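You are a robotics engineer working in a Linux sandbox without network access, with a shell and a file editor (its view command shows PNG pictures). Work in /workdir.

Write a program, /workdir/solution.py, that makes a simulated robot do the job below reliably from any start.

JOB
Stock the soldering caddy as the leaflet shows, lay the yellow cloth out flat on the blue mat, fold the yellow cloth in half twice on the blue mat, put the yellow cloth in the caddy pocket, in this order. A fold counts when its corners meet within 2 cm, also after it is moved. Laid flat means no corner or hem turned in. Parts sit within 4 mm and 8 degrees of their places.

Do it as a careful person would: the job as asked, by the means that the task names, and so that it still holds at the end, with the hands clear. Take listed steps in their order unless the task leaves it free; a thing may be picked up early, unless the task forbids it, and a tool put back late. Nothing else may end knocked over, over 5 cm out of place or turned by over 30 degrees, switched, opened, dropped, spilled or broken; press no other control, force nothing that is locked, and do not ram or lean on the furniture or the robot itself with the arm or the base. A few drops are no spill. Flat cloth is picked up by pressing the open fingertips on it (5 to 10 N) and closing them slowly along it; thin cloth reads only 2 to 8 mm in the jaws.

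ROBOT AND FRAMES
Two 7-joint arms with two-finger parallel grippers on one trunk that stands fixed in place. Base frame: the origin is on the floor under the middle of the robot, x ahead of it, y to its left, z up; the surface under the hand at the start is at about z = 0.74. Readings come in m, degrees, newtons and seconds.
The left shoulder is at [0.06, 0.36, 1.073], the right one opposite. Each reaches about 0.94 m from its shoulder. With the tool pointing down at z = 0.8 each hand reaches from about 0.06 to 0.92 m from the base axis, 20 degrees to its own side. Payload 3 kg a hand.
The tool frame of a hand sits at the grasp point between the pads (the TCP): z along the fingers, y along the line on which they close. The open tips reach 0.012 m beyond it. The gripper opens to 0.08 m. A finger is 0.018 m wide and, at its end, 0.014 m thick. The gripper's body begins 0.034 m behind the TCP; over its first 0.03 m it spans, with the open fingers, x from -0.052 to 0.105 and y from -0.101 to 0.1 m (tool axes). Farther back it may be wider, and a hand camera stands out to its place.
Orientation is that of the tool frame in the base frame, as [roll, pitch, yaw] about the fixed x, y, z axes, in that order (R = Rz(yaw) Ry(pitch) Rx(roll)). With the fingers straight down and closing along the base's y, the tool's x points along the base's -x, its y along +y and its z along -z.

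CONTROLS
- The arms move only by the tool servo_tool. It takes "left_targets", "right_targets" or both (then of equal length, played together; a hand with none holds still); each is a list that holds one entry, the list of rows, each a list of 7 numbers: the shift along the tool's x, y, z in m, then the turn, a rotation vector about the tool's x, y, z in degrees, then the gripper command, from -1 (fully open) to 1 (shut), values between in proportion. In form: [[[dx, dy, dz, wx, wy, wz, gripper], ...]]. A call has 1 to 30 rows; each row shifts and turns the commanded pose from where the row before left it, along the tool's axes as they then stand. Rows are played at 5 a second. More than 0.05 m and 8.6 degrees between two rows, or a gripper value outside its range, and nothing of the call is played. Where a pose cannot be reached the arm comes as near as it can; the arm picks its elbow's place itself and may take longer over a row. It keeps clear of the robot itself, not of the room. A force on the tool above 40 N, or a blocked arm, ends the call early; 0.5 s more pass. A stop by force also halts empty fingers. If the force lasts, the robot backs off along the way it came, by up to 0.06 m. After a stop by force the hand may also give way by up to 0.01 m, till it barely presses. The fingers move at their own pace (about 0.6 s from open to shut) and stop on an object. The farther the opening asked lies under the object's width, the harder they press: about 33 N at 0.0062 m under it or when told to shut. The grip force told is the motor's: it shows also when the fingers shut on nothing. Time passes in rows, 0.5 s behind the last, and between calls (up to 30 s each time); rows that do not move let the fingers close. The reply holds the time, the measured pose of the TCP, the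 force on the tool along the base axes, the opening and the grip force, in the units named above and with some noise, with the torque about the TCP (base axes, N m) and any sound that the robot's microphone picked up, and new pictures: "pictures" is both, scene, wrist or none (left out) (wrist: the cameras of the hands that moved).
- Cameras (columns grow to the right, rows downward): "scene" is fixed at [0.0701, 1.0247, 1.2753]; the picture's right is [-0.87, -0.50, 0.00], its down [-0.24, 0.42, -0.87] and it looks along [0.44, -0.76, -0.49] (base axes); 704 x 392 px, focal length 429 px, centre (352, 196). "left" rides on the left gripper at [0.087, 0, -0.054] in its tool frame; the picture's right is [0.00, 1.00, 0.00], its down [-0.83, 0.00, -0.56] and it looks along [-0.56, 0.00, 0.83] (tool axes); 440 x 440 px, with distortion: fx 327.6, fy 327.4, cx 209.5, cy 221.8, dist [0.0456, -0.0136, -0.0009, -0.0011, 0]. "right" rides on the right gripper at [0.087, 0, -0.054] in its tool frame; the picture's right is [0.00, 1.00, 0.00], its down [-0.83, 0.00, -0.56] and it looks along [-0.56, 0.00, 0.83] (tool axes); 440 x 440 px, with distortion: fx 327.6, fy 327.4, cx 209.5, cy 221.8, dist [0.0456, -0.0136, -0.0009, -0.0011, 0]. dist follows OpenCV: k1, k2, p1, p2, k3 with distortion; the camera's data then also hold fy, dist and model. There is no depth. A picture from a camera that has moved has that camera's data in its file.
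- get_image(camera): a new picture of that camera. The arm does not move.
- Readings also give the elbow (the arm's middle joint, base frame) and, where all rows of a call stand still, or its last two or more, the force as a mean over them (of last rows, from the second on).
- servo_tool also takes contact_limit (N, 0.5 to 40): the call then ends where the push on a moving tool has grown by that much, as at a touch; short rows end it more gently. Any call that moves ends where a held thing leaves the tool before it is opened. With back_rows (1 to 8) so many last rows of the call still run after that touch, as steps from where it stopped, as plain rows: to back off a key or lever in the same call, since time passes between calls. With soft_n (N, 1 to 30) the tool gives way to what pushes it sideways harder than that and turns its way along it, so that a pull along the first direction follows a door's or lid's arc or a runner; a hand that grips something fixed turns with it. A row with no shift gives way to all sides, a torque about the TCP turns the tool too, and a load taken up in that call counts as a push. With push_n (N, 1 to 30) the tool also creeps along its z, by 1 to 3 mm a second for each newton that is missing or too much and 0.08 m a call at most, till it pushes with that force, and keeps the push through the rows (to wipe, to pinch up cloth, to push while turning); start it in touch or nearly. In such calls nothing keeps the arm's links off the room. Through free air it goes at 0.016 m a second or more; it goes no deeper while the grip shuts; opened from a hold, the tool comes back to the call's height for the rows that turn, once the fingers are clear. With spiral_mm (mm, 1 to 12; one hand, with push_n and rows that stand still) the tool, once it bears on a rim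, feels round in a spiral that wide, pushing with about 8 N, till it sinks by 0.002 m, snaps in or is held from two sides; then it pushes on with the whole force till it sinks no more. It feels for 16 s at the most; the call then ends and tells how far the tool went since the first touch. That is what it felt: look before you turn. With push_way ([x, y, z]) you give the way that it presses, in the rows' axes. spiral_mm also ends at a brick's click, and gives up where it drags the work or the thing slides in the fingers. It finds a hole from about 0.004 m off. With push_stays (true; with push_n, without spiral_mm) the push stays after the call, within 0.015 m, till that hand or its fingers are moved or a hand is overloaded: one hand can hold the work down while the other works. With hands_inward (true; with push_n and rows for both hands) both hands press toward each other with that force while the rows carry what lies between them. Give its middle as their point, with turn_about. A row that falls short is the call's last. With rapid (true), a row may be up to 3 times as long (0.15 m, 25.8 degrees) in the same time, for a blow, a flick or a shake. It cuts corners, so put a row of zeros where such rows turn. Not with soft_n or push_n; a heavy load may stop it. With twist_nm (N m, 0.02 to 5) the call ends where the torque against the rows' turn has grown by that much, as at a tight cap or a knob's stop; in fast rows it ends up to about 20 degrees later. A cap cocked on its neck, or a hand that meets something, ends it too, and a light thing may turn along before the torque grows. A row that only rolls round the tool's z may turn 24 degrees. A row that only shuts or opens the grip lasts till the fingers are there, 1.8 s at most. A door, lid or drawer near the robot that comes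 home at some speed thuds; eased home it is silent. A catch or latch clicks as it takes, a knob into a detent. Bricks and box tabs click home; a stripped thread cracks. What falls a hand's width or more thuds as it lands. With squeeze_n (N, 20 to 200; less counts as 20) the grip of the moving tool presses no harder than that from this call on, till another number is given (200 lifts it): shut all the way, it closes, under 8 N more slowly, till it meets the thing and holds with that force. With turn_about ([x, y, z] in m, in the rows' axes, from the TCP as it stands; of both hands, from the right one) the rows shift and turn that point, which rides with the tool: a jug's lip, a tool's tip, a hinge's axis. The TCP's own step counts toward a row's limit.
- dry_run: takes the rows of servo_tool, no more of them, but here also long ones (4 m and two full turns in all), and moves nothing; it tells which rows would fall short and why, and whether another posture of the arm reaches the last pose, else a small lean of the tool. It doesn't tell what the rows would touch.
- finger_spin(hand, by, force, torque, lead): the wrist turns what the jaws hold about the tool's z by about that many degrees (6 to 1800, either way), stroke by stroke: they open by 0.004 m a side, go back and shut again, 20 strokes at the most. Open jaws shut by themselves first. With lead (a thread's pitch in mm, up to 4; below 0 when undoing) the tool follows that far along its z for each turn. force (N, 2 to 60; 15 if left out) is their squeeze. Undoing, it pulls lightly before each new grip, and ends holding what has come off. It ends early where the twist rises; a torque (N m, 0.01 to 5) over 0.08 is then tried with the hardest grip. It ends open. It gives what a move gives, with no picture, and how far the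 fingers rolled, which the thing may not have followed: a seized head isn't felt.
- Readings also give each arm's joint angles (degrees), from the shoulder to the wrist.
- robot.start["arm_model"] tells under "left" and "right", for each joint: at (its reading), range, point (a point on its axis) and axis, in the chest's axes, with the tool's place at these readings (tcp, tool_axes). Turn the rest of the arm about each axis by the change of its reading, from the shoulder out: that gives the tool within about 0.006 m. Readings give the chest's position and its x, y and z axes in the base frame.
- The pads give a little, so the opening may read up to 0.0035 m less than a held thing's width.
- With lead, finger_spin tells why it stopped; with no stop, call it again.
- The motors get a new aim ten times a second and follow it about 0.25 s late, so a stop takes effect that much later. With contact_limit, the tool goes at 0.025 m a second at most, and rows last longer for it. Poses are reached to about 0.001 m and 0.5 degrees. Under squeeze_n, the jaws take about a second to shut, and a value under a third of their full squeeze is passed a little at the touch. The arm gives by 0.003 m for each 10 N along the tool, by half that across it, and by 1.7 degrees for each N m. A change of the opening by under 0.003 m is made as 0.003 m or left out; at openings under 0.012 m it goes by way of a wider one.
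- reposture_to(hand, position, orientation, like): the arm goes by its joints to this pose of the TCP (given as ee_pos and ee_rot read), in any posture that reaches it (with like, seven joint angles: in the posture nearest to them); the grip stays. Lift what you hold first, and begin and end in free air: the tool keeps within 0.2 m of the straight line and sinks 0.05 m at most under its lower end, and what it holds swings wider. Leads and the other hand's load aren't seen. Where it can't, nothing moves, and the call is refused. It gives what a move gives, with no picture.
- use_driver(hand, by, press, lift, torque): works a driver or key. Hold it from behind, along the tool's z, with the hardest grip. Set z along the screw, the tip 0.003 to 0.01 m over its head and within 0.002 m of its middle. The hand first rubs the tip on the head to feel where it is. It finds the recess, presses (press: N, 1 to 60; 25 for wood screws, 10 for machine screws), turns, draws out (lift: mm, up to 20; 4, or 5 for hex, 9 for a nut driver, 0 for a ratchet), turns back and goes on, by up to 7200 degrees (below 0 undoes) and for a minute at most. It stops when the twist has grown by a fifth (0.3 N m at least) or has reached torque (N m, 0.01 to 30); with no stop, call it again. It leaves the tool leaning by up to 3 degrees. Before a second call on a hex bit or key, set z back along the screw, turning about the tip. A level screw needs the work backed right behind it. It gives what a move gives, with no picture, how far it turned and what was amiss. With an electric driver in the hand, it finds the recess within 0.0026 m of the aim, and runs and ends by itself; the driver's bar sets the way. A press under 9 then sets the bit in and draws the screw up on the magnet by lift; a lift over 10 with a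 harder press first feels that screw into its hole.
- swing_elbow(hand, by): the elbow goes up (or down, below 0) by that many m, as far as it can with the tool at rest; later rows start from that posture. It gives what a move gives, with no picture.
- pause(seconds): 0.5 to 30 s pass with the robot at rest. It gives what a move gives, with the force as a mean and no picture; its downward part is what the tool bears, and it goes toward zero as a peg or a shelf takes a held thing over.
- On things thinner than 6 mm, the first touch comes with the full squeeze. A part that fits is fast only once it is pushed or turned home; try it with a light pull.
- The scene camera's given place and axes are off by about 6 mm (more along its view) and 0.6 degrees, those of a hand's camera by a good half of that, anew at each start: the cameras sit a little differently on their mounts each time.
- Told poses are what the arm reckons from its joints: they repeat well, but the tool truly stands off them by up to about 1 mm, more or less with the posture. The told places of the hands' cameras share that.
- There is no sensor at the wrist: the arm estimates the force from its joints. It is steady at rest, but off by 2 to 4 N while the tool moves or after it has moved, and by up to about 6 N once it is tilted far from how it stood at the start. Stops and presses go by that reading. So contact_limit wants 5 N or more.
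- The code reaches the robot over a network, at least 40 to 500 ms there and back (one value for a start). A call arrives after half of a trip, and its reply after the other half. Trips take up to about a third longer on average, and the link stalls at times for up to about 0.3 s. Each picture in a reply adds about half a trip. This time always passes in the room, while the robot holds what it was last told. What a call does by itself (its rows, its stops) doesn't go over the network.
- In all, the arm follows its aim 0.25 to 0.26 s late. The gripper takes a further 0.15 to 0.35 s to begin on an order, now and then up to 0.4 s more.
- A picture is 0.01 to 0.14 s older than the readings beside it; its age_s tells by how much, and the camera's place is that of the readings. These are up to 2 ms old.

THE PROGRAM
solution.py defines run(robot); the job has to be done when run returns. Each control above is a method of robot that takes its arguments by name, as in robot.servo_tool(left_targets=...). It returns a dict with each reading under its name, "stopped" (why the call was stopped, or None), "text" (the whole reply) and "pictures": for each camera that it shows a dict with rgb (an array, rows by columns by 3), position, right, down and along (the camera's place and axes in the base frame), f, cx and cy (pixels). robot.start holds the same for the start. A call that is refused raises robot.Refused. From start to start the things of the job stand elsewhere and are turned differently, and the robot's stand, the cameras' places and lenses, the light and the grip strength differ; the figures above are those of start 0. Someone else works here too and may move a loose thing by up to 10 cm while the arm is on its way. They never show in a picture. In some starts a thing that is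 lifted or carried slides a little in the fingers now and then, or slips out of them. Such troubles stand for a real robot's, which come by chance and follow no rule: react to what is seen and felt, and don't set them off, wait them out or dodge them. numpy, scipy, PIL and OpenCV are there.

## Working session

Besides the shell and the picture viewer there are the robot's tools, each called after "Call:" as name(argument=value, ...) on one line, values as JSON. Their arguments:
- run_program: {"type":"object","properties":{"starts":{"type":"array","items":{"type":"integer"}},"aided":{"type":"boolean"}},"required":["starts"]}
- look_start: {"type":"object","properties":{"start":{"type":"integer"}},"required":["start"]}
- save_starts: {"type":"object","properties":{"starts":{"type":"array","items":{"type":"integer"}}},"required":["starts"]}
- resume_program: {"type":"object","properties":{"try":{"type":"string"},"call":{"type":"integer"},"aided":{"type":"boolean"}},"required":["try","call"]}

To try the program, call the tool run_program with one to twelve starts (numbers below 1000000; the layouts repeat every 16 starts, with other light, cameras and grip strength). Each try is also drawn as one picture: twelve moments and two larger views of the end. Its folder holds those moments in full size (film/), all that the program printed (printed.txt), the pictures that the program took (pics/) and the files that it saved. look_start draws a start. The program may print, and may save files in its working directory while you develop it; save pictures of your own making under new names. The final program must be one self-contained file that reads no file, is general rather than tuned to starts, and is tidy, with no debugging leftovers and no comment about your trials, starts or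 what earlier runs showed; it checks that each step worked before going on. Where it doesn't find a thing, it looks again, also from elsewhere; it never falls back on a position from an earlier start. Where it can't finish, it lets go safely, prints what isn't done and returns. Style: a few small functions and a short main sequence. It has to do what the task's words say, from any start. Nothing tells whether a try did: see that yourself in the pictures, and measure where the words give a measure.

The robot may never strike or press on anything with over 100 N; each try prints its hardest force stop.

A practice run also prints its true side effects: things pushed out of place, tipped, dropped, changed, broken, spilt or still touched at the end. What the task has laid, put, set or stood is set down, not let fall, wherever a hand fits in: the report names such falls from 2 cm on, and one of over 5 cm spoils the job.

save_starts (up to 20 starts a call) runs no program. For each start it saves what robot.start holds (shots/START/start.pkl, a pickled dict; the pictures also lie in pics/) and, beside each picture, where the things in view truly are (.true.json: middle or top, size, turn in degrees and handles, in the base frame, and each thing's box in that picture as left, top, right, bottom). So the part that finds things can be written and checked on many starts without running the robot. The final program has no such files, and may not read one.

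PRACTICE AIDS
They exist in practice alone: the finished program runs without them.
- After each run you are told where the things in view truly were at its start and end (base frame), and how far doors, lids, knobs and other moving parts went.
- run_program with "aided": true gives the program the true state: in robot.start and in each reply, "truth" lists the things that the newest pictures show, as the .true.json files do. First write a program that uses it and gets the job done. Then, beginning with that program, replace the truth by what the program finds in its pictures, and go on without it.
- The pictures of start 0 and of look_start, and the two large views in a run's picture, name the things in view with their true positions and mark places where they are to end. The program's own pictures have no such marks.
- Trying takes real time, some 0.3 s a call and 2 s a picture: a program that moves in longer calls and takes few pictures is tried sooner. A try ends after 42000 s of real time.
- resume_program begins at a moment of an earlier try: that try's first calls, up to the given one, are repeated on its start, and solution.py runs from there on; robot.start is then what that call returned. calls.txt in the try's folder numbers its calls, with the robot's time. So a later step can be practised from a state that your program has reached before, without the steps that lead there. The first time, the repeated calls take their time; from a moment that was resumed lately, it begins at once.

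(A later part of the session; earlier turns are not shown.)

Call:
run_program(starts=[720,721,722,724,726,728,729,731,732,733,734,735], aided=true)

```text
start 720: the program ran to its end; ended at 860 s after 374 calls; force stops 0; side effects: none; picture: runs/044_start720/film.png
truly, at the start (base frame, m): cleaner bottle middle [0.698, 0.386, 0.796], turned -94.0 degrees; flux bottle middle [0.765, 0.28, 0.78], turned 42.0 degrees; solder paste jar middle [0.619, 0.386, 0.772], turned -90.0 degrees; solder tube middle [0.535, 0.329, 0.789], turned -87.0 degrees; tip tinner pot middle [0.555, 0.386, 0.767], turned -90.0 degrees; solder mask bottle middle [0.407, 0.283, 0.752], turned 90.0 degrees; swab box middle [0.486, 0.417, 0.788], turned 84.0 degrees; braid box middle [0.491, 0.32, 0.776], turned -90.0 degrees; yellow cloth middle [0.544, -0.3, 0.756], its own corners [[0.636, -0.247, 0.742], [0.602, -0.327, 0.741], [0.504, -0.332, 0.741], [0.467, -0.223, 0.741]], 32% lying open; blue mat top [0.795, 0.095, 0.74], turned 90.0 degrees; caddy pocket top [0.585, 0.041, 0.754], turned -90.0 degrees; soldering caddy middle [0.585, 0.104, 0.761], turned -90.0 degrees; caddy board middle [0.585, 0.17, 0.75], turned -90.0 degrees; caddy leaflet middle [0.909, -0.014, 0.873], turned -92.0 degrees
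truly, at the end (base frame, m): cleaner bottle middle [0.663, 0.236, 0.8], turned -95.0 degrees; flux bottle middle [0.61, 0.175, 0.794], turned 41.0 degrees; solder paste jar middle [0.511, 0.175, 0.776], turned -60.0 degrees; solder tube middle [0.61, 0.237, 0.793], turned -87.0 degrees; tip tinner pot middle [0.51, 0.238, 0.771], turned -90.0 degrees; solder mask bottle middle [0.563, 0.237, 0.79], turned 124.0 degrees; swab box middle [0.662, 0.175, 0.792], turned 90.0 degrees; braid box middle [0.561, 0.175, 0.78], turned -90.0 degrees; yellow cloth middle [0.586, 0.023, 0.76], its own corners [[0.66, 0.076, 0.769], [0.661, 0.086, 0.756], [0.661, 0.095, 0.755], [0.65, 0.085, 0.755]], 26% lying open; blue mat top [0.795, 0.095, 0.74], turned 90.0 degrees; caddy pocket top [0.584, 0.041, 0.754], turned -90.0 degrees; soldering caddy middle [0.584, 0.104, 0.761], turned -90.0 degrees; caddy board middle [0.585, 0.17, 0.75], turned -90.0 degrees; caddy leaflet middle [0.909, -0.014, 0.873], turned -92.0 degrees
truly, parts that move: brown carton left top flap turns from 90 (shut) to 0 (open) degrees: 0 at the start, 0 to 0 on the way, 0 at the end; brown carton left bottom flap turns from 90 (shut) to 0 (open) degrees: 0 at the start, 0 to 0 on the way, 0 at the end
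stock done 306.3
stow_cloth done 859.5

start 721: the program ran to its end; ended at 1626 s after 621 calls; force stops 1, the hardest at 52 N; side effects: none; picture: runs/044_start721/film.png
truly, at the start (base frame, m): cleaner bottle middle [0.62, 0.485, 0.796], turned 93.0 degrees; flux bottle middle [0.615, 0.404, 0.79], turned -68.0 degrees; solder paste jar middle [0.519, 0.408, 0.772], turned -146.0 degrees; solder tube middle [0.556, 0.461, 0.789], turned -54.0 degrees; tip tinner pot middle [0.533, 0.529, 0.765], turned -121.0 degrees; solder mask bottle middle [0.408, 0.534, 0.776], turned 127.0 degrees; swab box middle [0.638, 0.538, 0.778], turned 165.0 degrees; braid box middle [0.36, 0.431, 0.749], turned -52.0 degrees; yellow cloth middle [0.592, -0.141, 0.757], its own corners [[0.702, -0.122, 0.744], [0.647, -0.193, 0.741], [0.547, -0.156, 0.741], [0.551, -0.037, 0.741]], 28% lying open; blue mat top [0.745, 0.195, 0.74], turned 90.0 degrees; caddy pocket top [0.535, 0.141, 0.754], turned -90.0 degrees; soldering caddy middle [0.535, 0.204, 0.761], turned -90.0 degrees; caddy board middle [0.535, 0.27, 0.75], turned -90.0 degrees
truly, at the end (base frame, m): cleaner bottle middle [0.614, 0.336, 0.8], turned 93.0 degrees; flux bottle middle [0.561, 0.274, 0.794], turned -128.0 degrees; solder paste jar middle [0.461, 0.274, 0.776], turned 155.0 degrees; solder tube middle [0.56, 0.336, 0.793], turned -54.0 degrees; tip tinner pot middle [0.461, 0.337, 0.771], turned -118.0 degrees; solder mask bottle middle [0.514, 0.336, 0.79], turned -159.0 degrees; swab box middle [0.612, 0.275, 0.792], turned 90.0 degrees; braid box middle [0.512, 0.275, 0.78], turned -90.0 degrees; yellow cloth middle [0.456, -0.241, 0.753], its own corners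 [[0.432, -0.384, 0.755], [0.433, -0.358, 0.756], [0.527, -0.125, 0.744], [0.561, -0.175, 0.749]], 29% lying open; blue mat top [0.745, 0.195, 0.74], turned 90.0 degrees; caddy pocket top [0.535, 0.141, 0.754], turned -90.0 degrees; logger box middle [0.475, -0.51, 0.76], turned -87.0 degrees; servo box middle [0.635, -0.51, 0.757], turned -87.0 degrees; soldering caddy middle [0.535, 0.204, 0.761], turned -90.0 degrees; caddy board middle [0.535, 0.27, 0.75], turned -90.0 degrees
truly, parts that move: brown carton left bottom flap turns from 90 (shut) to 0 (open) degrees: 0 at the start, 0 to 0 on the way, 0 at the end; brown carton front bottom flap turns from 90 (shut) to 0 (open) degrees: 0 at the start, 0 to 0 on the way, 0 at the end; brown carton left wall turns from 90 (shut) to 0 (open) degrees: 2 at the start, 2 to 2 on the way, 2 at the end; brown carton left top flap turns from 90 (shut) to 0 (open) degrees: 0 at the start, 0 to 0 on the way, 0 at the end
stock done 461.4
UNFINISHED time

start 722: the program ran to its end; ended at 1537 s after 706 calls; force stops 3, the hardest at 60 N; side effects: none; picture: runs/044_start722/film.png
truly, at the start (base frame, m): cleaner bottle middle [0.662, 0.561, 0.796], turned 57.0 degrees; flux bottle middle [0.697, 0.436, 0.78], turned -139.0 degrees; solder paste jar middle [0.571, 0.524, 0.772], turned -102.0 degrees; solder tube middle [0.462, 0.589, 0.779], turned 14.0 degrees; tip tinner pot middle [0.505, 0.536, 0.767], turned -90.0 degrees; solder mask bottle middle [0.591, 0.586, 0.776], turned 178.0 degrees; swab box middle [0.417, 0.637, 0.752], turned 169.0 degrees; braid box middle [0.359, 0.456, 0.749], turned 122.0 degrees; yellow cloth middle [0.565, -0.079, 0.758], its own corners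 [[0.669, -0.064, 0.745], [0.614, -0.122, 0.741], [0.529, -0.101, 0.741], [0.509, 0.001, 0.741]], 29% lying open; blue mat top [0.745, 0.245, 0.74], turned 90.0 degrees; caddy pocket top [0.535, 0.191, 0.754], turned -90.0 degrees; soldering caddy middle [0.535, 0.254, 0.761], turned -90.0 degrees; caddy board middle [0.535, 0.32, 0.75], turned -90.0 degrees
truly, at the end (base frame, m): cleaner bottle middle [0.614, 0.385, 0.8], turned 56.0 degrees; flux bottle middle [0.561, 0.324, 0.794], turned -154.0 degrees; solder paste jar middle [0.46, 0.323, 0.776], turned -72.0 degrees; solder tube middle [0.561, 0.385, 0.793], turned 13.0 degrees; tip tinner pot middle [0.461, 0.385, 0.771], turned -90.0 degrees; solder mask bottle middle [0.513, 0.387, 0.79], turned -107.0 degrees; swab box middle [0.613, 0.324, 0.792], turned 90.0 degrees; braid box middle [0.513, 0.324, 0.78], turned -90.0 degrees; yellow cloth middle [0.547, -0.133, 0.743], its own corners [[0.601, 0.025, 0.741], [0.618, 0.005, 0.743], [0.402, -0.197, 0.741], [0.387, -0.175, 0.745]], 55% lying open; blue mat top [0.745, 0.245, 0.74], turned 90.0 degrees; caddy pocket top [0.535, 0.191, 0.754], turned -90.0 degrees; soldering caddy middle [0.535, 0.254, 0.761], turned -90.0 degrees; caddy board middle [0.535, 0.32, 0.75], turned -90.0 degrees; caddy leaflet middle [0.862, 0.331, 0.873], turned -91.0 degrees; servo box middle [0.635, -0.46, 0.757], turned -87.0 degrees; logger box middle [0.475, -0.46, 0.76], turned -87.0 degrees
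truly, parts that move: brown carton left bottom flap turns from 90 (shut) to 0 (open) degrees: 0 at the start, 0 to 0 on the way, 0 at the end; brown carton front bottom flap turns from 90 (shut) to 0 (open) degrees: 0 at the start, 0 to 0 on the way, 0 at the end; brown carton left wall turns from 90 (shut) to 0 (open) degrees: 2 at the start, 2 to 2 on the way, 2 at the end; brown carton back bottom flap turns from 90 (shut) to 0 (open) degrees: 0 at the start, 0 to 0 on the way, 0 at the end; brown carton back wall turns from 90 (shut) to 0 (open) degrees: 178 at the start, 178 to 178 on the way, 178 at the end; brown carton left top flap turns from 90 (shut) to 0 (open) degrees: 0 at the start, 0 to 0 on the way, 0 at the end
stock done 370.6
UNFINISHED time

start 724: the program ran to its end; ended at 1369 s after 622 calls; force stops 1, the hardest at 51 N; side effects: none; picture: runs/044_start724/film.png
truly, at the start (base frame, m): cleaner bottle middle [0.534, 0.547, 0.76], turned -11.0 degrees; flux bottle middle [0.585, 0.339, 0.78], turned -31.0 degrees; solder paste jar middle [0.469, 0.436, 0.772], turned -90.0 degrees; solder tube middle [0.491, 0.521, 0.75], turned 180.0 degrees; tip tinner pot middle [0.376, 0.491, 0.762], turned 155.0 degrees; solder mask bottle middle [0.308, 0.431, 0.786], turned -23.0 degrees; swab box middle [0.26, 0.534, 0.761], turned -48.0 degrees; braid box middle [0.28, 0.377, 0.772], turned 175.0 degrees; yellow cloth middle [0.441, -0.191, 0.756], its own corners [[0.527, -0.11, 0.743], [0.511, -0.207, 0.741], [0.411, -0.234, 0.741], [0.356, -0.118, 0.751]], 32% lying open; blue mat top [0.645, 0.145, 0.74], turned 90.0 degrees; caddy pocket top [0.435, 0.091, 0.754], turned -90.0 degrees; soldering caddy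 middle [0.435, 0.154, 0.761], turned -90.0 degrees; caddy board middle [0.435, 0.22, 0.75], turned -90.0 degrees; caddy leaflet middle [0.772, 0.101, 0.873], turned -106.0 degrees
truly, at the end (base frame, m): cleaner bottle middle [0.512, 0.286, 0.8], turned -38.0 degrees; flux bottle middle [0.46, 0.225, 0.794], turned -31.0 degrees; solder paste jar middle [0.361, 0.225, 0.776], turned -60.0 degrees; solder tube middle [0.46, 0.286, 0.793], turned 44.0 degrees; tip tinner pot middle [0.36, 0.286, 0.771], turned 155.0 degrees; solder mask bottle middle [0.413, 0.287, 0.79], turned 52.0 degrees; swab box middle [0.513, 0.224, 0.792], turned -90.0 degrees; braid box middle [0.412, 0.224, 0.78], turned 90.0 degrees; yellow cloth middle [0.436, 0.073, 0.76], its own corners [[0.506, 0.147, 0.765], [0.493, 0.123, 0.759], [0.511, 0.121, 0.769], [0.499, 0.14, 0.755]], 26% lying open; blue mat top [0.645, 0.145, 0.74], turned 90.0 degrees; caddy pocket top [0.435, 0.091, 0.754], turned -90.0 degrees; soldering caddy middle [0.435, 0.154, 0.761], turned -90.0 degrees; caddy board middle [0.435, 0.22, 0.75], turned -90.0 degrees; caddy leaflet middle [0.787, 0.1, 0.873], turned -103.0 degrees
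truly, parts that move: brown carton left wall turns from 90 (shut) to 0 (open) degrees: 2 at the start, 2 to 2 on the way, 2 at the end; brown carton left top flap turns from 90 (shut) to 0 (open) degrees: 0 at the start, 0 to 0 on the way, 0 at the end; brown carton left bottom flap turns from 90 (shut) to 0 (open) degrees: 0 at the start, 0 to 0 on the way, 0 at the end
stock done 457.5
stow_cloth done 1368.4

start 726: the program ran to its end; ended at 1331 s after 515 calls; force stops 0; side effects: none; picture: runs/044_start726/film.png
truly, at the start (base frame, m): cleaner bottle middle [0.717, 0.423, 0.76], turned -42.0 degrees; flux bottle middle [0.688, 0.24, 0.78], turned 131.0 degrees; solder paste jar middle [0.372, 0.405, 0.757], turned -141.0 degrees; solder tube middle [0.61, 0.346, 0.789], turned 146.0 degrees; tip tinner pot middle [0.572, 0.274, 0.767], turned 154.0 degrees; solder mask bottle middle [0.484, 0.261, 0.786], turned -13.0 degrees; swab box middle [0.529, 0.35, 0.788], turned -70.0 degrees; braid box middle [0.476, 0.35, 0.776], turned -70.0 degrees; yellow cloth middle [0.498, -0.24, 0.76], its own corners [[0.6, -0.232, 0.742], [0.534, -0.287, 0.741], [0.444, -0.23, 0.741], [0.542, -0.165, 0.749]], 24% lying open; blue mat top [0.745, 0.045, 0.74], turned 90.0 degrees; caddy pocket top [0.535, -0.009, 0.754], turned -90.0 degrees; soldering caddy middle [0.535, 0.054, 0.761], turned -90.0 degrees; caddy board middle [0.535, 0.12, 0.75], turned -90.0 degrees; caddy leaflet middle [0.87, 0.01, 0.873], turned -92.0 degrees
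truly, at the end (base frame, m): cleaner bottle middle [0.613, 0.185, 0.8], turned -132.0 degrees; flux bottle middle [0.561, 0.124, 0.794], turned 117.0 degrees; solder paste jar middle [0.461, 0.124, 0.776], turned 32.0 degrees; solder tube middle [0.561, 0.186, 0.793], turned 116.0 degrees; tip tinner pot middle [0.46, 0.186, 0.771], turned -177.0 degrees; solder mask bottle middle [0.513, 0.186, 0.79], turned -13.0 degrees; swab box middle [0.613, 0.124, 0.792], turned -90.0 degrees; braid box middle [0.512, 0.123, 0.78], turned -90.0 degrees; yellow cloth middle [0.533, -0.026, 0.759], its own corners [[0.61, 0.044, 0.755], [0.606, 0.032, 0.765], [0.597, 0.035, 0.769], [0.597, 0.04, 0.755]], 27% lying open; blue mat top [0.745, 0.045, 0.74], turned 90.0 degrees; caddy pocket top [0.535, -0.009, 0.754], turned -90.0 degrees; soldering caddy middle [0.535, 0.054, 0.761], turned -90.0 degrees; caddy board middle [0.535, 0.12, 0.75], turned -90.0 degrees; caddy leaflet middle [0.87, 0.01, 0.873], turned -92.0 degrees
truly, parts that move: brown carton left wall turns from 90 (shut) to 0 (open) degrees: 2 at the start, 2 to 2 on the way, 2 at the end
stock done 428.5
stow_cloth done 1330.6

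start 728: the program ran to its end; ended at 1588 s after 656 calls; force stops 1, the hardest at 44 N; side effects: none; picture: runs/044_start728/film.png
truly, at the start (base frame, m): cleaner bottle middle [0.539, 0.45, 0.796], turned 8.0 degrees; flux bottle middle [0.589, 0.323, 0.78], turned 11.0 degrees; solder paste jar middle [0.375, 0.45, 0.772], turned 70.0 degrees; solder tube middle [0.449, 0.485, 0.779], turned -25.0 degrees; tip tinner pot middle [0.49, 0.373, 0.767], turned -19.0 degrees; solder mask bottle middle [0.256, 0.371, 0.752], turned -89.0 degrees; swab box middle [0.391, 0.367, 0.788], turned 5.0 degrees; braid box middle [0.262, 0.426, 0.749], turned 95.0 degrees; yellow cloth middle [0.496, -0.202, 0.757], its own corners [[0.587, -0.156, 0.749], [0.549, -0.227, 0.741], [0.441, -0.249, 0.741], [0.394, -0.144, 0.741]], 25% lying open; blue mat top [0.645, 0.145, 0.74], turned 90.0 degrees; caddy pocket top [0.435, 0.091, 0.754], turned -90.0 degrees; caddy leaflet middle [0.751, 0.06, 0.873], turned -98.0 degrees; soldering caddy middle [0.435, 0.154, 0.761], turned -90.0 degrees; caddy board middle [0.435, 0.22, 0.75], turned -90.0 degrees
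truly, at the end (base frame, m): cleaner bottle middle [0.514, 0.286, 0.8], turned 8.0 degrees; flux bottle middle [0.461, 0.224, 0.794], turned 26.0 degrees; solder paste jar middle [0.361, 0.224, 0.776], turned 100.0 degrees; solder tube middle [0.46, 0.286, 0.793], turned -24.0 degrees; tip tinner pot middle [0.361, 0.286, 0.771], turned 11.0 degrees; solder mask bottle middle [0.413, 0.285, 0.79], turned -37.0 degrees; swab box middle [0.513, 0.224, 0.792], turned 90.0 degrees; braid box middle [0.413, 0.224, 0.78], turned 90.0 degrees; yellow cloth middle [0.442, -0.251, 0.745], its own corners [[0.373, -0.444, 0.758], [0.29, -0.198, 0.741], [0.556, -0.082, 0.741], [0.534, -0.271, 0.747]], 65% lying open; blue mat top [0.645, 0.145, 0.74], turned 90.0 degrees; caddy pocket top [0.435, 0.091, 0.754], turned -90.0 degrees; logger box middle [0.375, -0.56, 0.76], turned -87.0 degrees; servo box middle [0.535, -0.56, 0.757], turned -87.0 degrees; brown carton left bottom flap middle [0.335, -0.72, 0.748], turned to 0.0 degrees (shut 90.0, open 0.0); brown carton left wall middle [0.415, -0.72, 0.748], turned to 2.0 degrees (shut 90.0, open 0.0); brown carton left top flap middle [0.495, -0.72, 0.748], turned to 0.0 degrees (shut 90.0, open 0.0)
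truly, parts that move: brown carton left wall turns from 90 (shut) to 0 (open) degrees: 2 at the start, 2 to 2 on the way, 2 at the end; brown carton left top flap turns from 90 (shut) to 0 (open) degrees: 0 at the start, 0 to 0 on the way, 0 at the end; brown carton left bottom flap turns from 90 (shut) to 0 (open) degrees: 0 at the start, 0 to 0 on the way, 0 at the end
stock done 410.5
UNFINISHED time

start 729: the program ran to its end; ended at 1686 s after 729 calls; force stops 1, the hardest at 60 N; side effects: none; picture: runs/044_start729/film.png
truly, at the start (base frame, m): cleaner bottle middle [0.607, 0.485, 0.76], turned -1.0 degrees; flux bottle middle [0.635, 0.283, 0.78], turned -162.0 degrees; solder paste jar middle [0.546, 0.367, 0.772], turned -179.0 degrees; solder tube middle [0.528, 0.412, 0.789], turned -64.0 degrees; tip tinner pot middle [0.453, 0.418, 0.767], turned 157.0 degrees; solder mask bottle middle [0.315, 0.461, 0.752], turned -105.0 degrees; swab box middle [0.391, 0.386, 0.788], turned -90.0 degrees; braid box middle [0.311, 0.388, 0.749], turned 65.0 degrees; yellow cloth middle [0.54, -0.257, 0.757], its own corners [[0.653, -0.233, 0.741], [0.583, -0.3, 0.741], [0.447, -0.271, 0.744], [0.565, -0.203, 0.764]], 26% lying open; blue mat top [0.695, 0.095, 0.74], turned 90.0 degrees; caddy pocket top [0.485, 0.041, 0.754], turned -90.0 degrees; soldering caddy middle [0.485, 0.104, 0.761], turned -90.0 degrees; caddy board middle [0.485, 0.17, 0.75], turned -90.0 degrees; caddy leaflet middle [0.805, 0.22, 0.873], turned -83.0 degrees
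truly, at the end (base frame, m): cleaner bottle middle [0.563, 0.236, 0.8], turned -56.0 degrees; flux bottle middle [0.512, 0.174, 0.794], turned -162.0 degrees; solder paste jar middle [0.41, 0.175, 0.776], turned 121.0 degrees; solder tube middle [0.511, 0.236, 0.793], turned -64.0 degrees; tip tinner pot middle [0.41, 0.238, 0.771], turned 158.0 degrees; solder mask bottle middle [0.462, 0.237, 0.79], turned -86.0 degrees; swab box middle [0.562, 0.174, 0.792], turned -90.0 degrees; braid box middle [0.462, 0.175, 0.78], turned -90.0 degrees; yellow cloth middle [0.577, -0.249, 0.746], its own corners [[0.605, -0.149, 0.757], [0.609, -0.152, 0.744], [0.612, -0.169, 0.741], [0.6, -0.185, 0.743]], 28% lying open; blue mat top [0.695, 0.095, 0.74], turned 90.0 degrees; caddy pocket top [0.484, 0.042, 0.754], turned -90.0 degrees; soldering caddy middle [0.485, 0.105, 0.761], turned -90.0 degrees; caddy board middle [0.485, 0.17, 0.75], turned -90.0 degrees; caddy leaflet middle [0.805, 0.22, 0.873], turned -83.0 degrees
truly, parts that move: brown carton left bottom flap turns from 90 (shut) to 0 (open) degrees: 0 at the start, 0 to 0 on the way, 0 at the end; brown carton left wall turns from 90 (shut) to 0 (open) degrees: 2 at the start, 2 to 2 on the way, 2 at the end; brown carton front bottom flap turns from 90 (shut) to 0 (open) degrees: 0 at the start, 0 to 0 on the way, 0 at the end; brown carton left top flap turns from 90 (shut) to 0 (open) degrees: 0 at the start, 0 to 0 on the way, 0 at the end
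stock done 421.0
UNFINISHED time

start 731: the program ran to its end; ended at 973 s after 406 calls; force stops 3, the hardest at 82 N; side effects: none; picture: runs/044_start731/film.png
truly, at the start (base frame, m): cleaner bottle middle [0.631, 0.436, 0.796], turned -90.0 degrees; flux bottle middle [0.69, 0.359, 0.78], turned -88.0 degrees; solder paste jar middle [0.58, 0.371, 0.772], turned -48.0 degrees; solder tube middle [0.55, 0.483, 0.779], turned 134.0 degrees; tip tinner pot middle [0.501, 0.413, 0.767], turned -70.0 degrees; solder mask bottle middle [0.352, 0.442, 0.752], turned -89.0 degrees; swab box middle [0.447, 0.486, 0.778], turned -11.0 degrees; braid box middle [0.38, 0.337, 0.772], turned 28.0 degrees; yellow cloth middle [0.539, -0.233, 0.762], its own corners [[0.631, -0.21, 0.741], [0.572, -0.283, 0.741], [0.487, -0.229, 0.743], [0.583, -0.169, 0.744]], 20% lying open; blue mat top [0.745, 0.145, 0.74], turned 90.0 degrees; caddy pocket top [0.535, 0.091, 0.754], turned -90.0 degrees; soldering caddy middle [0.535, 0.154, 0.761], turned -90.0 degrees; caddy board middle [0.535, 0.22, 0.75], turned -90.0 degrees; caddy leaflet middle [0.837, 0.224, 0.873], turned -91.0 degrees
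truly, at the end (base frame, m): cleaner bottle middle [0.613, 0.286, 0.8], turned -90.0 degrees; flux bottle middle [0.56, 0.223, 0.794], turned -88.0 degrees; solder paste jar middle [0.461, 0.223, 0.776], turned -109.0 degrees; solder tube middle [0.56, 0.287, 0.793], turned 145.0 degrees; tip tinner pot middle [0.461, 0.285, 0.771], turned -70.0 degrees; solder mask bottle middle [0.511, 0.286, 0.79], turned 64.0 degrees; swab box middle [0.612, 0.224, 0.792], turned 90.0 degrees; braid box middle [0.512, 0.223, 0.78], turned 90.0 degrees; yellow cloth middle [0.533, 0.07, 0.759], its own corners [[0.611, 0.134, 0.765], [0.603, 0.136, 0.767], [0.601, 0.135, 0.755], [0.596, 0.121, 0.767]], 26% lying open; blue mat top [0.745, 0.145, 0.74], turned 90.0 degrees; caddy pocket top [0.535, 0.091, 0.754], turned -90.0 degrees; soldering caddy middle [0.535, 0.154, 0.761], turned -90.0 degrees; caddy board middle [0.535, 0.22, 0.75], turned -90.0 degrees; caddy leaflet middle [0.837, 0.224, 0.873], turned -91.0 degrees
truly, parts that move: brown carton left bottom flap turns from 90 (shut) to 0 (open) degrees: 0 at the start, 0 to 0 on the way, 0 at the end; brown carton left wall turns from 90 (shut) to 0 (open) degrees: 2 at the start, 2 to 2 on the way, 2 at the end; brown carton back bottom flap turns from 90 (shut) to 0 (open) degrees: 0 at the start, 0 to 0 on the way, 0 at the end; brown carton left top flap turns from 90 (shut) to 0 (open) degrees: 0 at the start, 0 to 0 on the way, 0 at the end
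stock done 396.6
stow_cloth done 972.5

start 732: the program ran to its end; ended at 810 s after 389 calls; force stops 0; side effects: none; picture: runs/044_start732/film.png
truly, at the start (base frame, m): cleaner bottle middle [0.518, 0.394, 0.796], turned 92.0 degrees; flux bottle middle [0.674, 0.236, 0.76], turned 77.0 degrees; solder paste jar middle [0.454, 0.368, 0.772], turned 30.0 degrees; solder tube middle [0.339, 0.251, 0.779], turned -178.0 degrees; tip tinner pot middle [0.448, 0.439, 0.763], turned -122.0 degrees; solder mask bottle middle [0.303, 0.368, 0.752], turned 90.0 degrees; swab box middle [0.357, 0.487, 0.752], turned -13.0 degrees; braid box middle [0.391, 0.32, 0.776], turned -90.0 degrees; yellow cloth middle [0.419, -0.246, 0.758], its own corners [[0.525, -0.221, 0.741], [0.464, -0.294, 0.741], [0.392, -0.264, 0.741], [0.363, -0.153, 0.741]], 29% lying open; blue mat top [0.695, 0.095, 0.74], turned 90.0 degrees; caddy pocket top [0.485, 0.041, 0.754], turned -90.0 degrees; soldering caddy middle [0.485, 0.104, 0.761], turned -90.0 degrees; caddy board middle [0.485, 0.17, 0.75], turned -90.0 degrees; caddy leaflet middle [0.8, 0.062, 0.873], turned -90.0 degrees
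truly, at the end (base frame, m): cleaner bottle middle [0.562, 0.236, 0.8], turned 92.0 degrees; flux bottle middle [0.51, 0.174, 0.794], turned -52.0 degrees; solder paste jar middle [0.411, 0.173, 0.776], turned 15.0 degrees; solder tube middle [0.51, 0.236, 0.793], turned -133.0 degrees; tip tinner pot middle [0.41, 0.236, 0.771], turned -120.0 degrees; solder mask bottle middle [0.462, 0.237, 0.79], turned 137.0 degrees; swab box middle [0.562, 0.176, 0.792], turned -90.0 degrees; braid box middle [0.462, 0.174, 0.78], turned -90.0 degrees; yellow cloth middle [0.486, 0.022, 0.76], its own corners [[0.558, 0.097, 0.757], [0.552, 0.089, 0.755], [0.551, 0.073, 0.762], [0.563, 0.088, 0.761]], 27% lying open; blue mat top [0.695, 0.095, 0.74], turned 90.0 degrees; caddy pocket top [0.485, 0.041, 0.754], turned -90.0 degrees; soldering caddy middle [0.485, 0.104, 0.761], turned -90.0 degrees; caddy board middle [0.485, 0.17, 0.75], turned -90.0 degrees; caddy leaflet middle [0.8, 0.062, 0.873], turned -90.0 degrees
truly, parts that move: brown carton left wall turns from 90 (shut) to 0 (open) degrees: 2 at the start, 2 to 2 on the way, 2 at the end; brown carton left top flap turns from 90 (shut) to 0 (open) degrees: 0 at the start, 0 to 0 on the way, 0 at the end; brown carton left bottom flap turns from 90 (shut) to 0 (open) degrees: 0 at the start, 0 to 0 on the way, 0 at the end
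stock done 434.3
stow_cloth done 809.8

start 733: the program ran to its end; ended at 1486 s after 657 calls; force stops 0; side effects: none; picture: runs/044_start733/film.png
truly, at the start (base frame, m): cleaner bottle middle [0.745, 0.403, 0.76], turned 88.0 degrees; flux bottle middle [0.685, 0.239, 0.78], turned 94.0 degrees; solder paste jar middle [0.537, 0.326, 0.772], turned -156.0 degrees; solder tube middle [0.42, 0.435, 0.779], turned 99.0 degrees; tip tinner pot middle [0.505, 0.386, 0.767], turned -90.0 degrees; solder mask bottle middle [0.614, 0.414, 0.786], turned 162.0 degrees; swab box middle [0.432, 0.38, 0.788], turned -47.0 degrees; braid box middle [0.441, 0.32, 0.776], turned -90.0 degrees; yellow cloth middle [0.567, -0.191, 0.759], its own corners [[0.673, -0.179, 0.741], [0.602, -0.247, 0.741], [0.518, -0.182, 0.741], [0.623, -0.124, 0.755]], 27% lying open; blue mat top [0.745, 0.095, 0.74], turned 90.0 degrees; caddy pocket top [0.535, 0.041, 0.754], turned -90.0 degrees; soldering caddy middle [0.535, 0.104, 0.761], turned -90.0 degrees; caddy board middle [0.535, 0.17, 0.75], turned -90.0 degrees; caddy leaflet middle [0.871, 0.167, 0.873], turned -91.0 degrees
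truly, at the end (base frame, m): cleaner bottle middle [0.613, 0.236, 0.8], turned 94.0 degrees; flux bottle middle [0.562, 0.174, 0.794], turned 109.0 degrees; solder paste jar middle [0.462, 0.174, 0.776], turned 144.0 degrees; solder tube middle [0.562, 0.236, 0.793], turned 70.0 degrees; tip tinner pot middle [0.461, 0.235, 0.771], turned -90.0 degrees; solder mask bottle middle [0.512, 0.235, 0.79], turned 177.0 degrees; swab box middle [0.613, 0.175, 0.792], turned -90.0 degrees; braid box middle [0.513, 0.173, 0.78], turned -90.0 degrees; yellow cloth middle [0.557, -0.298, 0.748], its own corners [[0.623, -0.251, 0.741], [0.67, -0.372, 0.741], [0.434, -0.414, 0.746], [0.403, -0.254, 0.752]], 56% lying open; blue mat top [0.745, 0.095, 0.74], turned 90.0 degrees; caddy pocket top [0.535, 0.041, 0.754], turned -90.0 degrees; servo box middle [0.635, -0.61, 0.757], turned -87.0 degrees; brown carton left top flap middle [0.595, -0.77, 0.748], turned to 0.0 degrees (shut 90.0, open 0.0)
truly, parts that move: brown carton left bottom flap turns from 90 (shut) to 0 (open) degrees: 0 at the start, 0 to 0 on the way, 0 at the end; brown carton left wall turns from 90 (shut) to 0 (open) degrees: 2 at the start, 2 to 2 on the way, 2 at the end; brown carton left top flap turns from 90 (shut) to 0 (open) degrees: 0 at the start, 0 to 0 on the way, 0 at the end
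stock done 328.0
UNFINISHED time

start 734: the program ran to its end; ended at 557 s after 264 calls; force stops 0; side effects: none; picture: runs/044_start734/film.png
truly, at the start (base frame, m): cleaner bottle middle [0.376, 0.403, 0.796], turned -142.0 degrees; flux bottle middle [0.642, 0.275, 0.78], turned 120.0 degrees; solder paste jar middle [0.519, 0.438, 0.762], turned 63.0 degrees; solder tube middle [0.448, 0.368, 0.789], turned -150.0 degrees; tip tinner pot middle [0.452, 0.418, 0.767], turned 3.0 degrees; solder mask bottle middle [0.494, 0.3, 0.786], turned -26.0 degrees; swab box middle [0.516, 0.369, 0.788], turned -131.0 degrees; braid box middle [0.384, 0.342, 0.776], turned -2.0 degrees; yellow cloth middle [0.504, -0.246, 0.759], its own corners [[0.6, -0.207, 0.745], [0.559, -0.28, 0.741], [0.42, -0.276, 0.741], [0.468, -0.162, 0.753]], 25% lying open; blue mat top [0.695, 0.095, 0.74], turned 90.0 degrees; caddy pocket top [0.485, 0.041, 0.754], turned -90.0 degrees; soldering caddy middle [0.485, 0.104, 0.761], turned -90.0 degrees; caddy board middle [0.485, 0.17, 0.75], turned -90.0 degrees; caddy leaflet middle [0.809, 0.185, 0.873], turned -88.0 degrees
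truly, at the end (base frame, m): cleaner bottle middle [0.564, 0.237, 0.8], turned -142.0 degrees; flux bottle middle [0.512, 0.174, 0.794], turned 105.0 degrees; solder paste jar middle [0.41, 0.173, 0.776], turned 93.0 degrees; solder tube middle [0.51, 0.236, 0.793], turned -150.0 degrees; tip tinner pot middle [0.41, 0.236, 0.771], turned 3.0 degrees; solder mask bottle middle [0.462, 0.236, 0.79], turned -10.0 degrees; swab box middle [0.563, 0.174, 0.792], turned -90.0 degrees; braid box middle [0.464, 0.174, 0.78], turned 90.0 degrees; yellow cloth middle [0.483, 0.03, 0.759], its own corners [[0.553, 0.11, 0.76], [0.552, 0.104, 0.758], [0.551, 0.093, 0.755], [0.547, 0.095, 0.765]], 26% lying open; blue mat top [0.695, 0.095, 0.74], turned 90.0 degrees; caddy pocket top [0.485, 0.041, 0.754], turned -90.0 degrees; soldering caddy middle [0.485, 0.104, 0.761], turned -90.0 degrees; caddy board middle [0.485, 0.17, 0.75], turned -90.0 degrees; caddy leaflet middle [0.809, 0.185, 0.873], turned -88.0 degrees
truly, parts that move: brown carton left top flap turns from 90 (shut) to 0 (open) degrees: 0 at the start, 0 to 0 on the way, 0 at the end; brown carton left wall turns from 90 (shut) to 0 (open) degrees: 2 at the start, 2 to 2 on the way, 2 at the end
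stock done 261.0
stow_cloth done 556.5

start 735: the program ran to its end; ended at 1481 s after 589 calls; force stops 0; side effects: none; picture: runs/044_start735/film.png
truly, at the start (base frame, m): cleaner bottle middle [0.528, 0.49, 0.76], turned -178.0 degrees; flux bottle middle [0.613, 0.294, 0.78], turned -179.0 degrees; solder paste jar middle [0.462, 0.368, 0.772], turned -2.0 degrees; solder tube middle [0.469, 0.32, 0.789], turned -90.0 degrees; tip tinner pot middle [0.405, 0.386, 0.767], turned -90.0 degrees; solder mask bottle middle [0.252, 0.348, 0.752], turned 90.0 degrees; swab box middle [0.3, 0.476, 0.752], turned 47.0 degrees; braid box middle [0.341, 0.32, 0.776], turned -90.0 degrees; yellow cloth middle [0.385, -0.214, 0.756], its own corners [[0.502, -0.205, 0.743], [0.434, -0.26, 0.741], [0.289, -0.224, 0.741], [0.328, -0.104, 0.741]], 31% lying open; blue mat top [0.645, 0.095, 0.74], turned 90.0 degrees; caddy pocket top [0.435, 0.041, 0.754], turned -90.0 degrees; caddy leaflet middle [0.758, 0.181, 0.873], turned -86.0 degrees; soldering caddy middle [0.435, 0.104, 0.761], turned -90.0 degrees; caddy board middle [0.435, 0.17, 0.75], turned -90.0 degrees
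truly, at the end (base frame, m): cleaner bottle middle [0.437, 0.683, 0.76], turned 155.0 degrees; flux bottle middle [0.553, 0.62, 0.78], turned -179.0 degrees; solder paste jar middle [0.454, 0.62, 0.762], turned -3.0 degrees; solder tube middle [0.555, 0.52, 0.779], turned -89.0 degrees; tip tinner pot middle [0.473, 0.52, 0.757], turned -90.0 degrees; solder mask bottle middle [0.335, 0.48, 0.752], turned 150.0 degrees; swab box middle [0.513, 0.173, 0.792], turned 90.0 degrees; braid box middle [0.354, 0.62, 0.766], turned -90.0 degrees; yellow cloth middle [0.432, 0.028, 0.759], its own corners [[0.5, 0.091, 0.763], [0.502, 0.099, 0.76], [0.501, 0.106, 0.761], [0.493, 0.093, 0.756]], 26% lying open; blue mat top [0.645, 0.095, 0.74], turned 90.0 degrees; caddy pocket top [0.435, 0.041, 0.754], turned -90.0 degrees; soldering caddy middle [0.435, 0.104, 0.761], turned -90.0 degrees; caddy board middle [0.435, 0.17, 0.75], turned -90.0 degrees; caddy leaflet middle [0.758, 0.181, 0.873], turned -86.0 degrees
truly, parts that move: brown carton left wall turns from 90 (shut) to 0 (open) degrees: 2 at the start, 2 to 2 on the way, 2 at the end; brown carton left top flap turns from 90 (shut) to 0 (open) degrees: 0 at the start, 0 to 0 on the way, 0 at the end; brown carton front top flap turns from 90 (shut) to 0 (open) degrees: 0 at the start, 0 to 0 on the way, 0 at the end
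UNFINISHED stock time
stow_cloth done 1480.4
```

```bash
cd /workdir
cat lc.sh lg.sh; for s in 720 724 726 731 732 734 735; do grep POCKET runs/044_start$s/log.txt | tail -1 | cut -c1-200; done; for s in runs/044_start*; do echo $s $(grep 'END stow' $s/log.txt | cut -c1-50) $(grep 'END stock' $s/log.txt | cut -c1-40); done
```

```text
#!/bin/bash
# lc.sh RUN START.. : compact cloth log
R=$1; shift
for s in "$@"; do echo "== $s"; python3 - runs/${R}_start$s/log.txt <<'P'
import sys,re,numpy as np
out=''
T=open(sys.argv[1]).read()
for l in T[max(T.find('END stock'),0):].split('\n'):
    l=l.rstrip()
    if l.startswith(('state','close')):
        c=np.array(eval(l[6:l.index(' open')])); o=l.split('open ')[1].split()[0]
        if l.startswith('state'): out+='\n%s'%o
        elif float(o)>.6: out+=' >%s'%o
        if float(o)>.85: out+=' z%s s%d'%(''.join('%d,'%round((z-.74)*1000) for z in c[:,2])[:-1],1000*min(np.linalg.norm(c[i]-c[i-1]) for i in range(4)))
    elif l.startswith('  flat?'):
        a=re.findall(r'-?[0-9.]+(?:e-?\d+)?',l[7:]); a=list(map(float,a))
        if a[0]>.84: out+=' [a%.2f %d,%d m%d d%d]'%(a[0],a[1]*1000,a[2]*1000,max(a[3:7])*1000,a[7]*1000)
    elif l.startswith('  plan'): out+=' P%.1f'%float(l.split()[1])
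    elif l.startswith('  sweep'): out+=' SW'+l.split()[1][0]+('top' if 'True' in l else '')
    elif l.startswith('  LOOP'): a=l.split(); out+=' b%s%s'%(a[1][3:].ljust(2,'0'),'h' if float(a[3]) else '')
    elif l.startswith('  KEPT'): out+='' if out.endswith('kept') else ' kept'
    elif l.startswith('pinched'): out+=' w'+'/'.join('%.1f'%(float(x)*1000) for x in re.findall(r' w ([0-9.]+)',l))
    elif l.startswith('tightened'): a=l.split(); out+=' T%s-%s'%(a[1][2:],a[3][2:])
    elif 'laid flipped' in l: out+=' F' if 'True' in l else ' N'
    elif 'PINCH FAILED' in l: out+=' FAILED'
    elif l.startswith('  STOP'): out+=' !left' if 'left the tool' in l else '' if 'changed by as much' in l else ' !force'
    elif l.startswith('  ENDED'): out+=' ended'
    elif l.startswith('  REGRIP'): out+=' regrip'
    elif l.startswith('  fetch'): out+=' FETCH'
    elif l.startswith('  hem lacks'): out+=' lacks%d'%(1000*float(l.split()[2]))
    elif l.startswith('  SHORT'): out+=' short'
    elif l.startswith('  wipe'): out+='~' if float(l.split()[-1])>0 else '~x'
    elif 'ridge margins' in l: out+=' rm%d'%(1000*min(eval(l[l.index('['):])))
    elif l.startswith('AIM'): out+='\n   '+l.replace('.0,',',').replace('.0]',']').replace(', ',',')[:70]
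    elif l.startswith(('ONCE','TWICE','POCKET','stack gaps')): out+=' '+re.sub(r' xy .*\]\] ',' ',l).replace(', ',',').split(' top')[0]
    elif 'folded?' in l: out+=l.replace('.0,',',').replace('.0]',']').replace(', ',',')[1:]
print(out[1:])
P
done
#!/bin/bash
# lg.sh RUN START : compact log
grep -v -E 'survey|  top |^   seated|^  seated|unwind|STOP .*changed by as much' runs/$1_start$2/log.txt | sed -E 's/ w \(np.*//; s/ real [0-9]+//; s/ true tilt/ tt/; s/ gone \[\]//; s/, /,/g' | cut -c1-${3:-150}
POCKET gaps [9, 11, 15, 16, 19, 24] xy [[660, 76], [661, 86], [661, 95], [650, 85]] z [29, 16, 15, 15] top 44 open 0.26
POCKET gaps [14, 18, 21, 26, 27, 28] xy [[506, 147], [493, 123], [511, 121], [499, 140]] z [25, 19, 29, 15] top 46 open 0.26
POCKET gaps [10, 14, 15, 16, 16, 21] xy [[610, 44], [606, 32], [597, 35], [597, 40]] z [15, 25, 29, 15] top 37 open 0.27
POCKET gaps [8, 12, 14, 17, 19, 20] xy [[611, 134], [603, 136], [601, 135], [596, 121]] z [25, 27, 15, 27] top 32 open 0.26
POCKET gaps [10, 11, 13, 17, 19, 25] xy [[558, 97], [552, 89], [551, 73], [563, 88]] z [17, 15, 22, 21] top 51 open 0.27
POCKET gaps [6, 11, 11, 12, 17, 18] xy [[553, 110], [552, 104], [551, 93], [547, 95]] z [20, 18, 15, 25] top 40 open 0.26
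POCKET gaps [7, 9, 10, 12, 15, 16] xy [[500, 91], [502, 99], [501, 106], [493, 93]] z [23, 20, 21, 16] top 40 open 0.26
runs/044_start720 END stow_cloth t 859.5 real 5493 | l [0.5809, 0.33 END stock t 306.3 real 993 | l [0.6614,
runs/044_start721 END stow_cloth t 1625.6 real 9559 | l [0.4062, -0. END stock t 461.4 real 1290 | l [0.4758,
runs/044_start722 END stow_cloth t 1536.8 real 8667 | l [0.528, 0.48 END stock t 370.6 real 1123 | l [0.612,
runs/044_start724 END stow_cloth t 1368.4 real 7710 | l [0.5, 0.3903 END stock t 457.5 real 1386 | l [0.5111,
runs/044_start726 END stow_cloth t 1330.6 real 7794 | l [0.5289, 0.2 END stock t 428.5 real 1302 | l [0.6107,
runs/044_start728 END stow_cloth t 1588.0 real 8591 | l [0.268, -0.1 END stock t 410.5 real 1204 | l [0.5125,
runs/044_start729 END stow_cloth t 1686.0 real 9708 | l [0.5011, 0.3 END stock t 421.0 real 1266 | l [0.4575,
runs/044_start731 END stow_cloth t 972.5 real 6419 | l [0.5293, 0.38 END stock t 396.6 real 1224 | l [0.507,
runs/044_start732 END stow_cloth t 809.8 real 4810 | l [0.5002, 0.34 END stock t 434.3 real 1296 | l [0.4573,
runs/044_start733 END stow_cloth t 1485.8 real 9379 | l [0.417, -0.2 END stock t 328.0 real 1022 | l [0.4755,
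runs/044_start734 END stow_cloth t 556.5 real 3298 | l [0.4999, 0.33 END stock t 261.0 real 831 | l [0.5618,
runs/044_start735 END stow_cloth t 1480.4 real 6540 | l [0.5002, 0.3 END stock t 1065.2 real 3286 | l [0.5077
```

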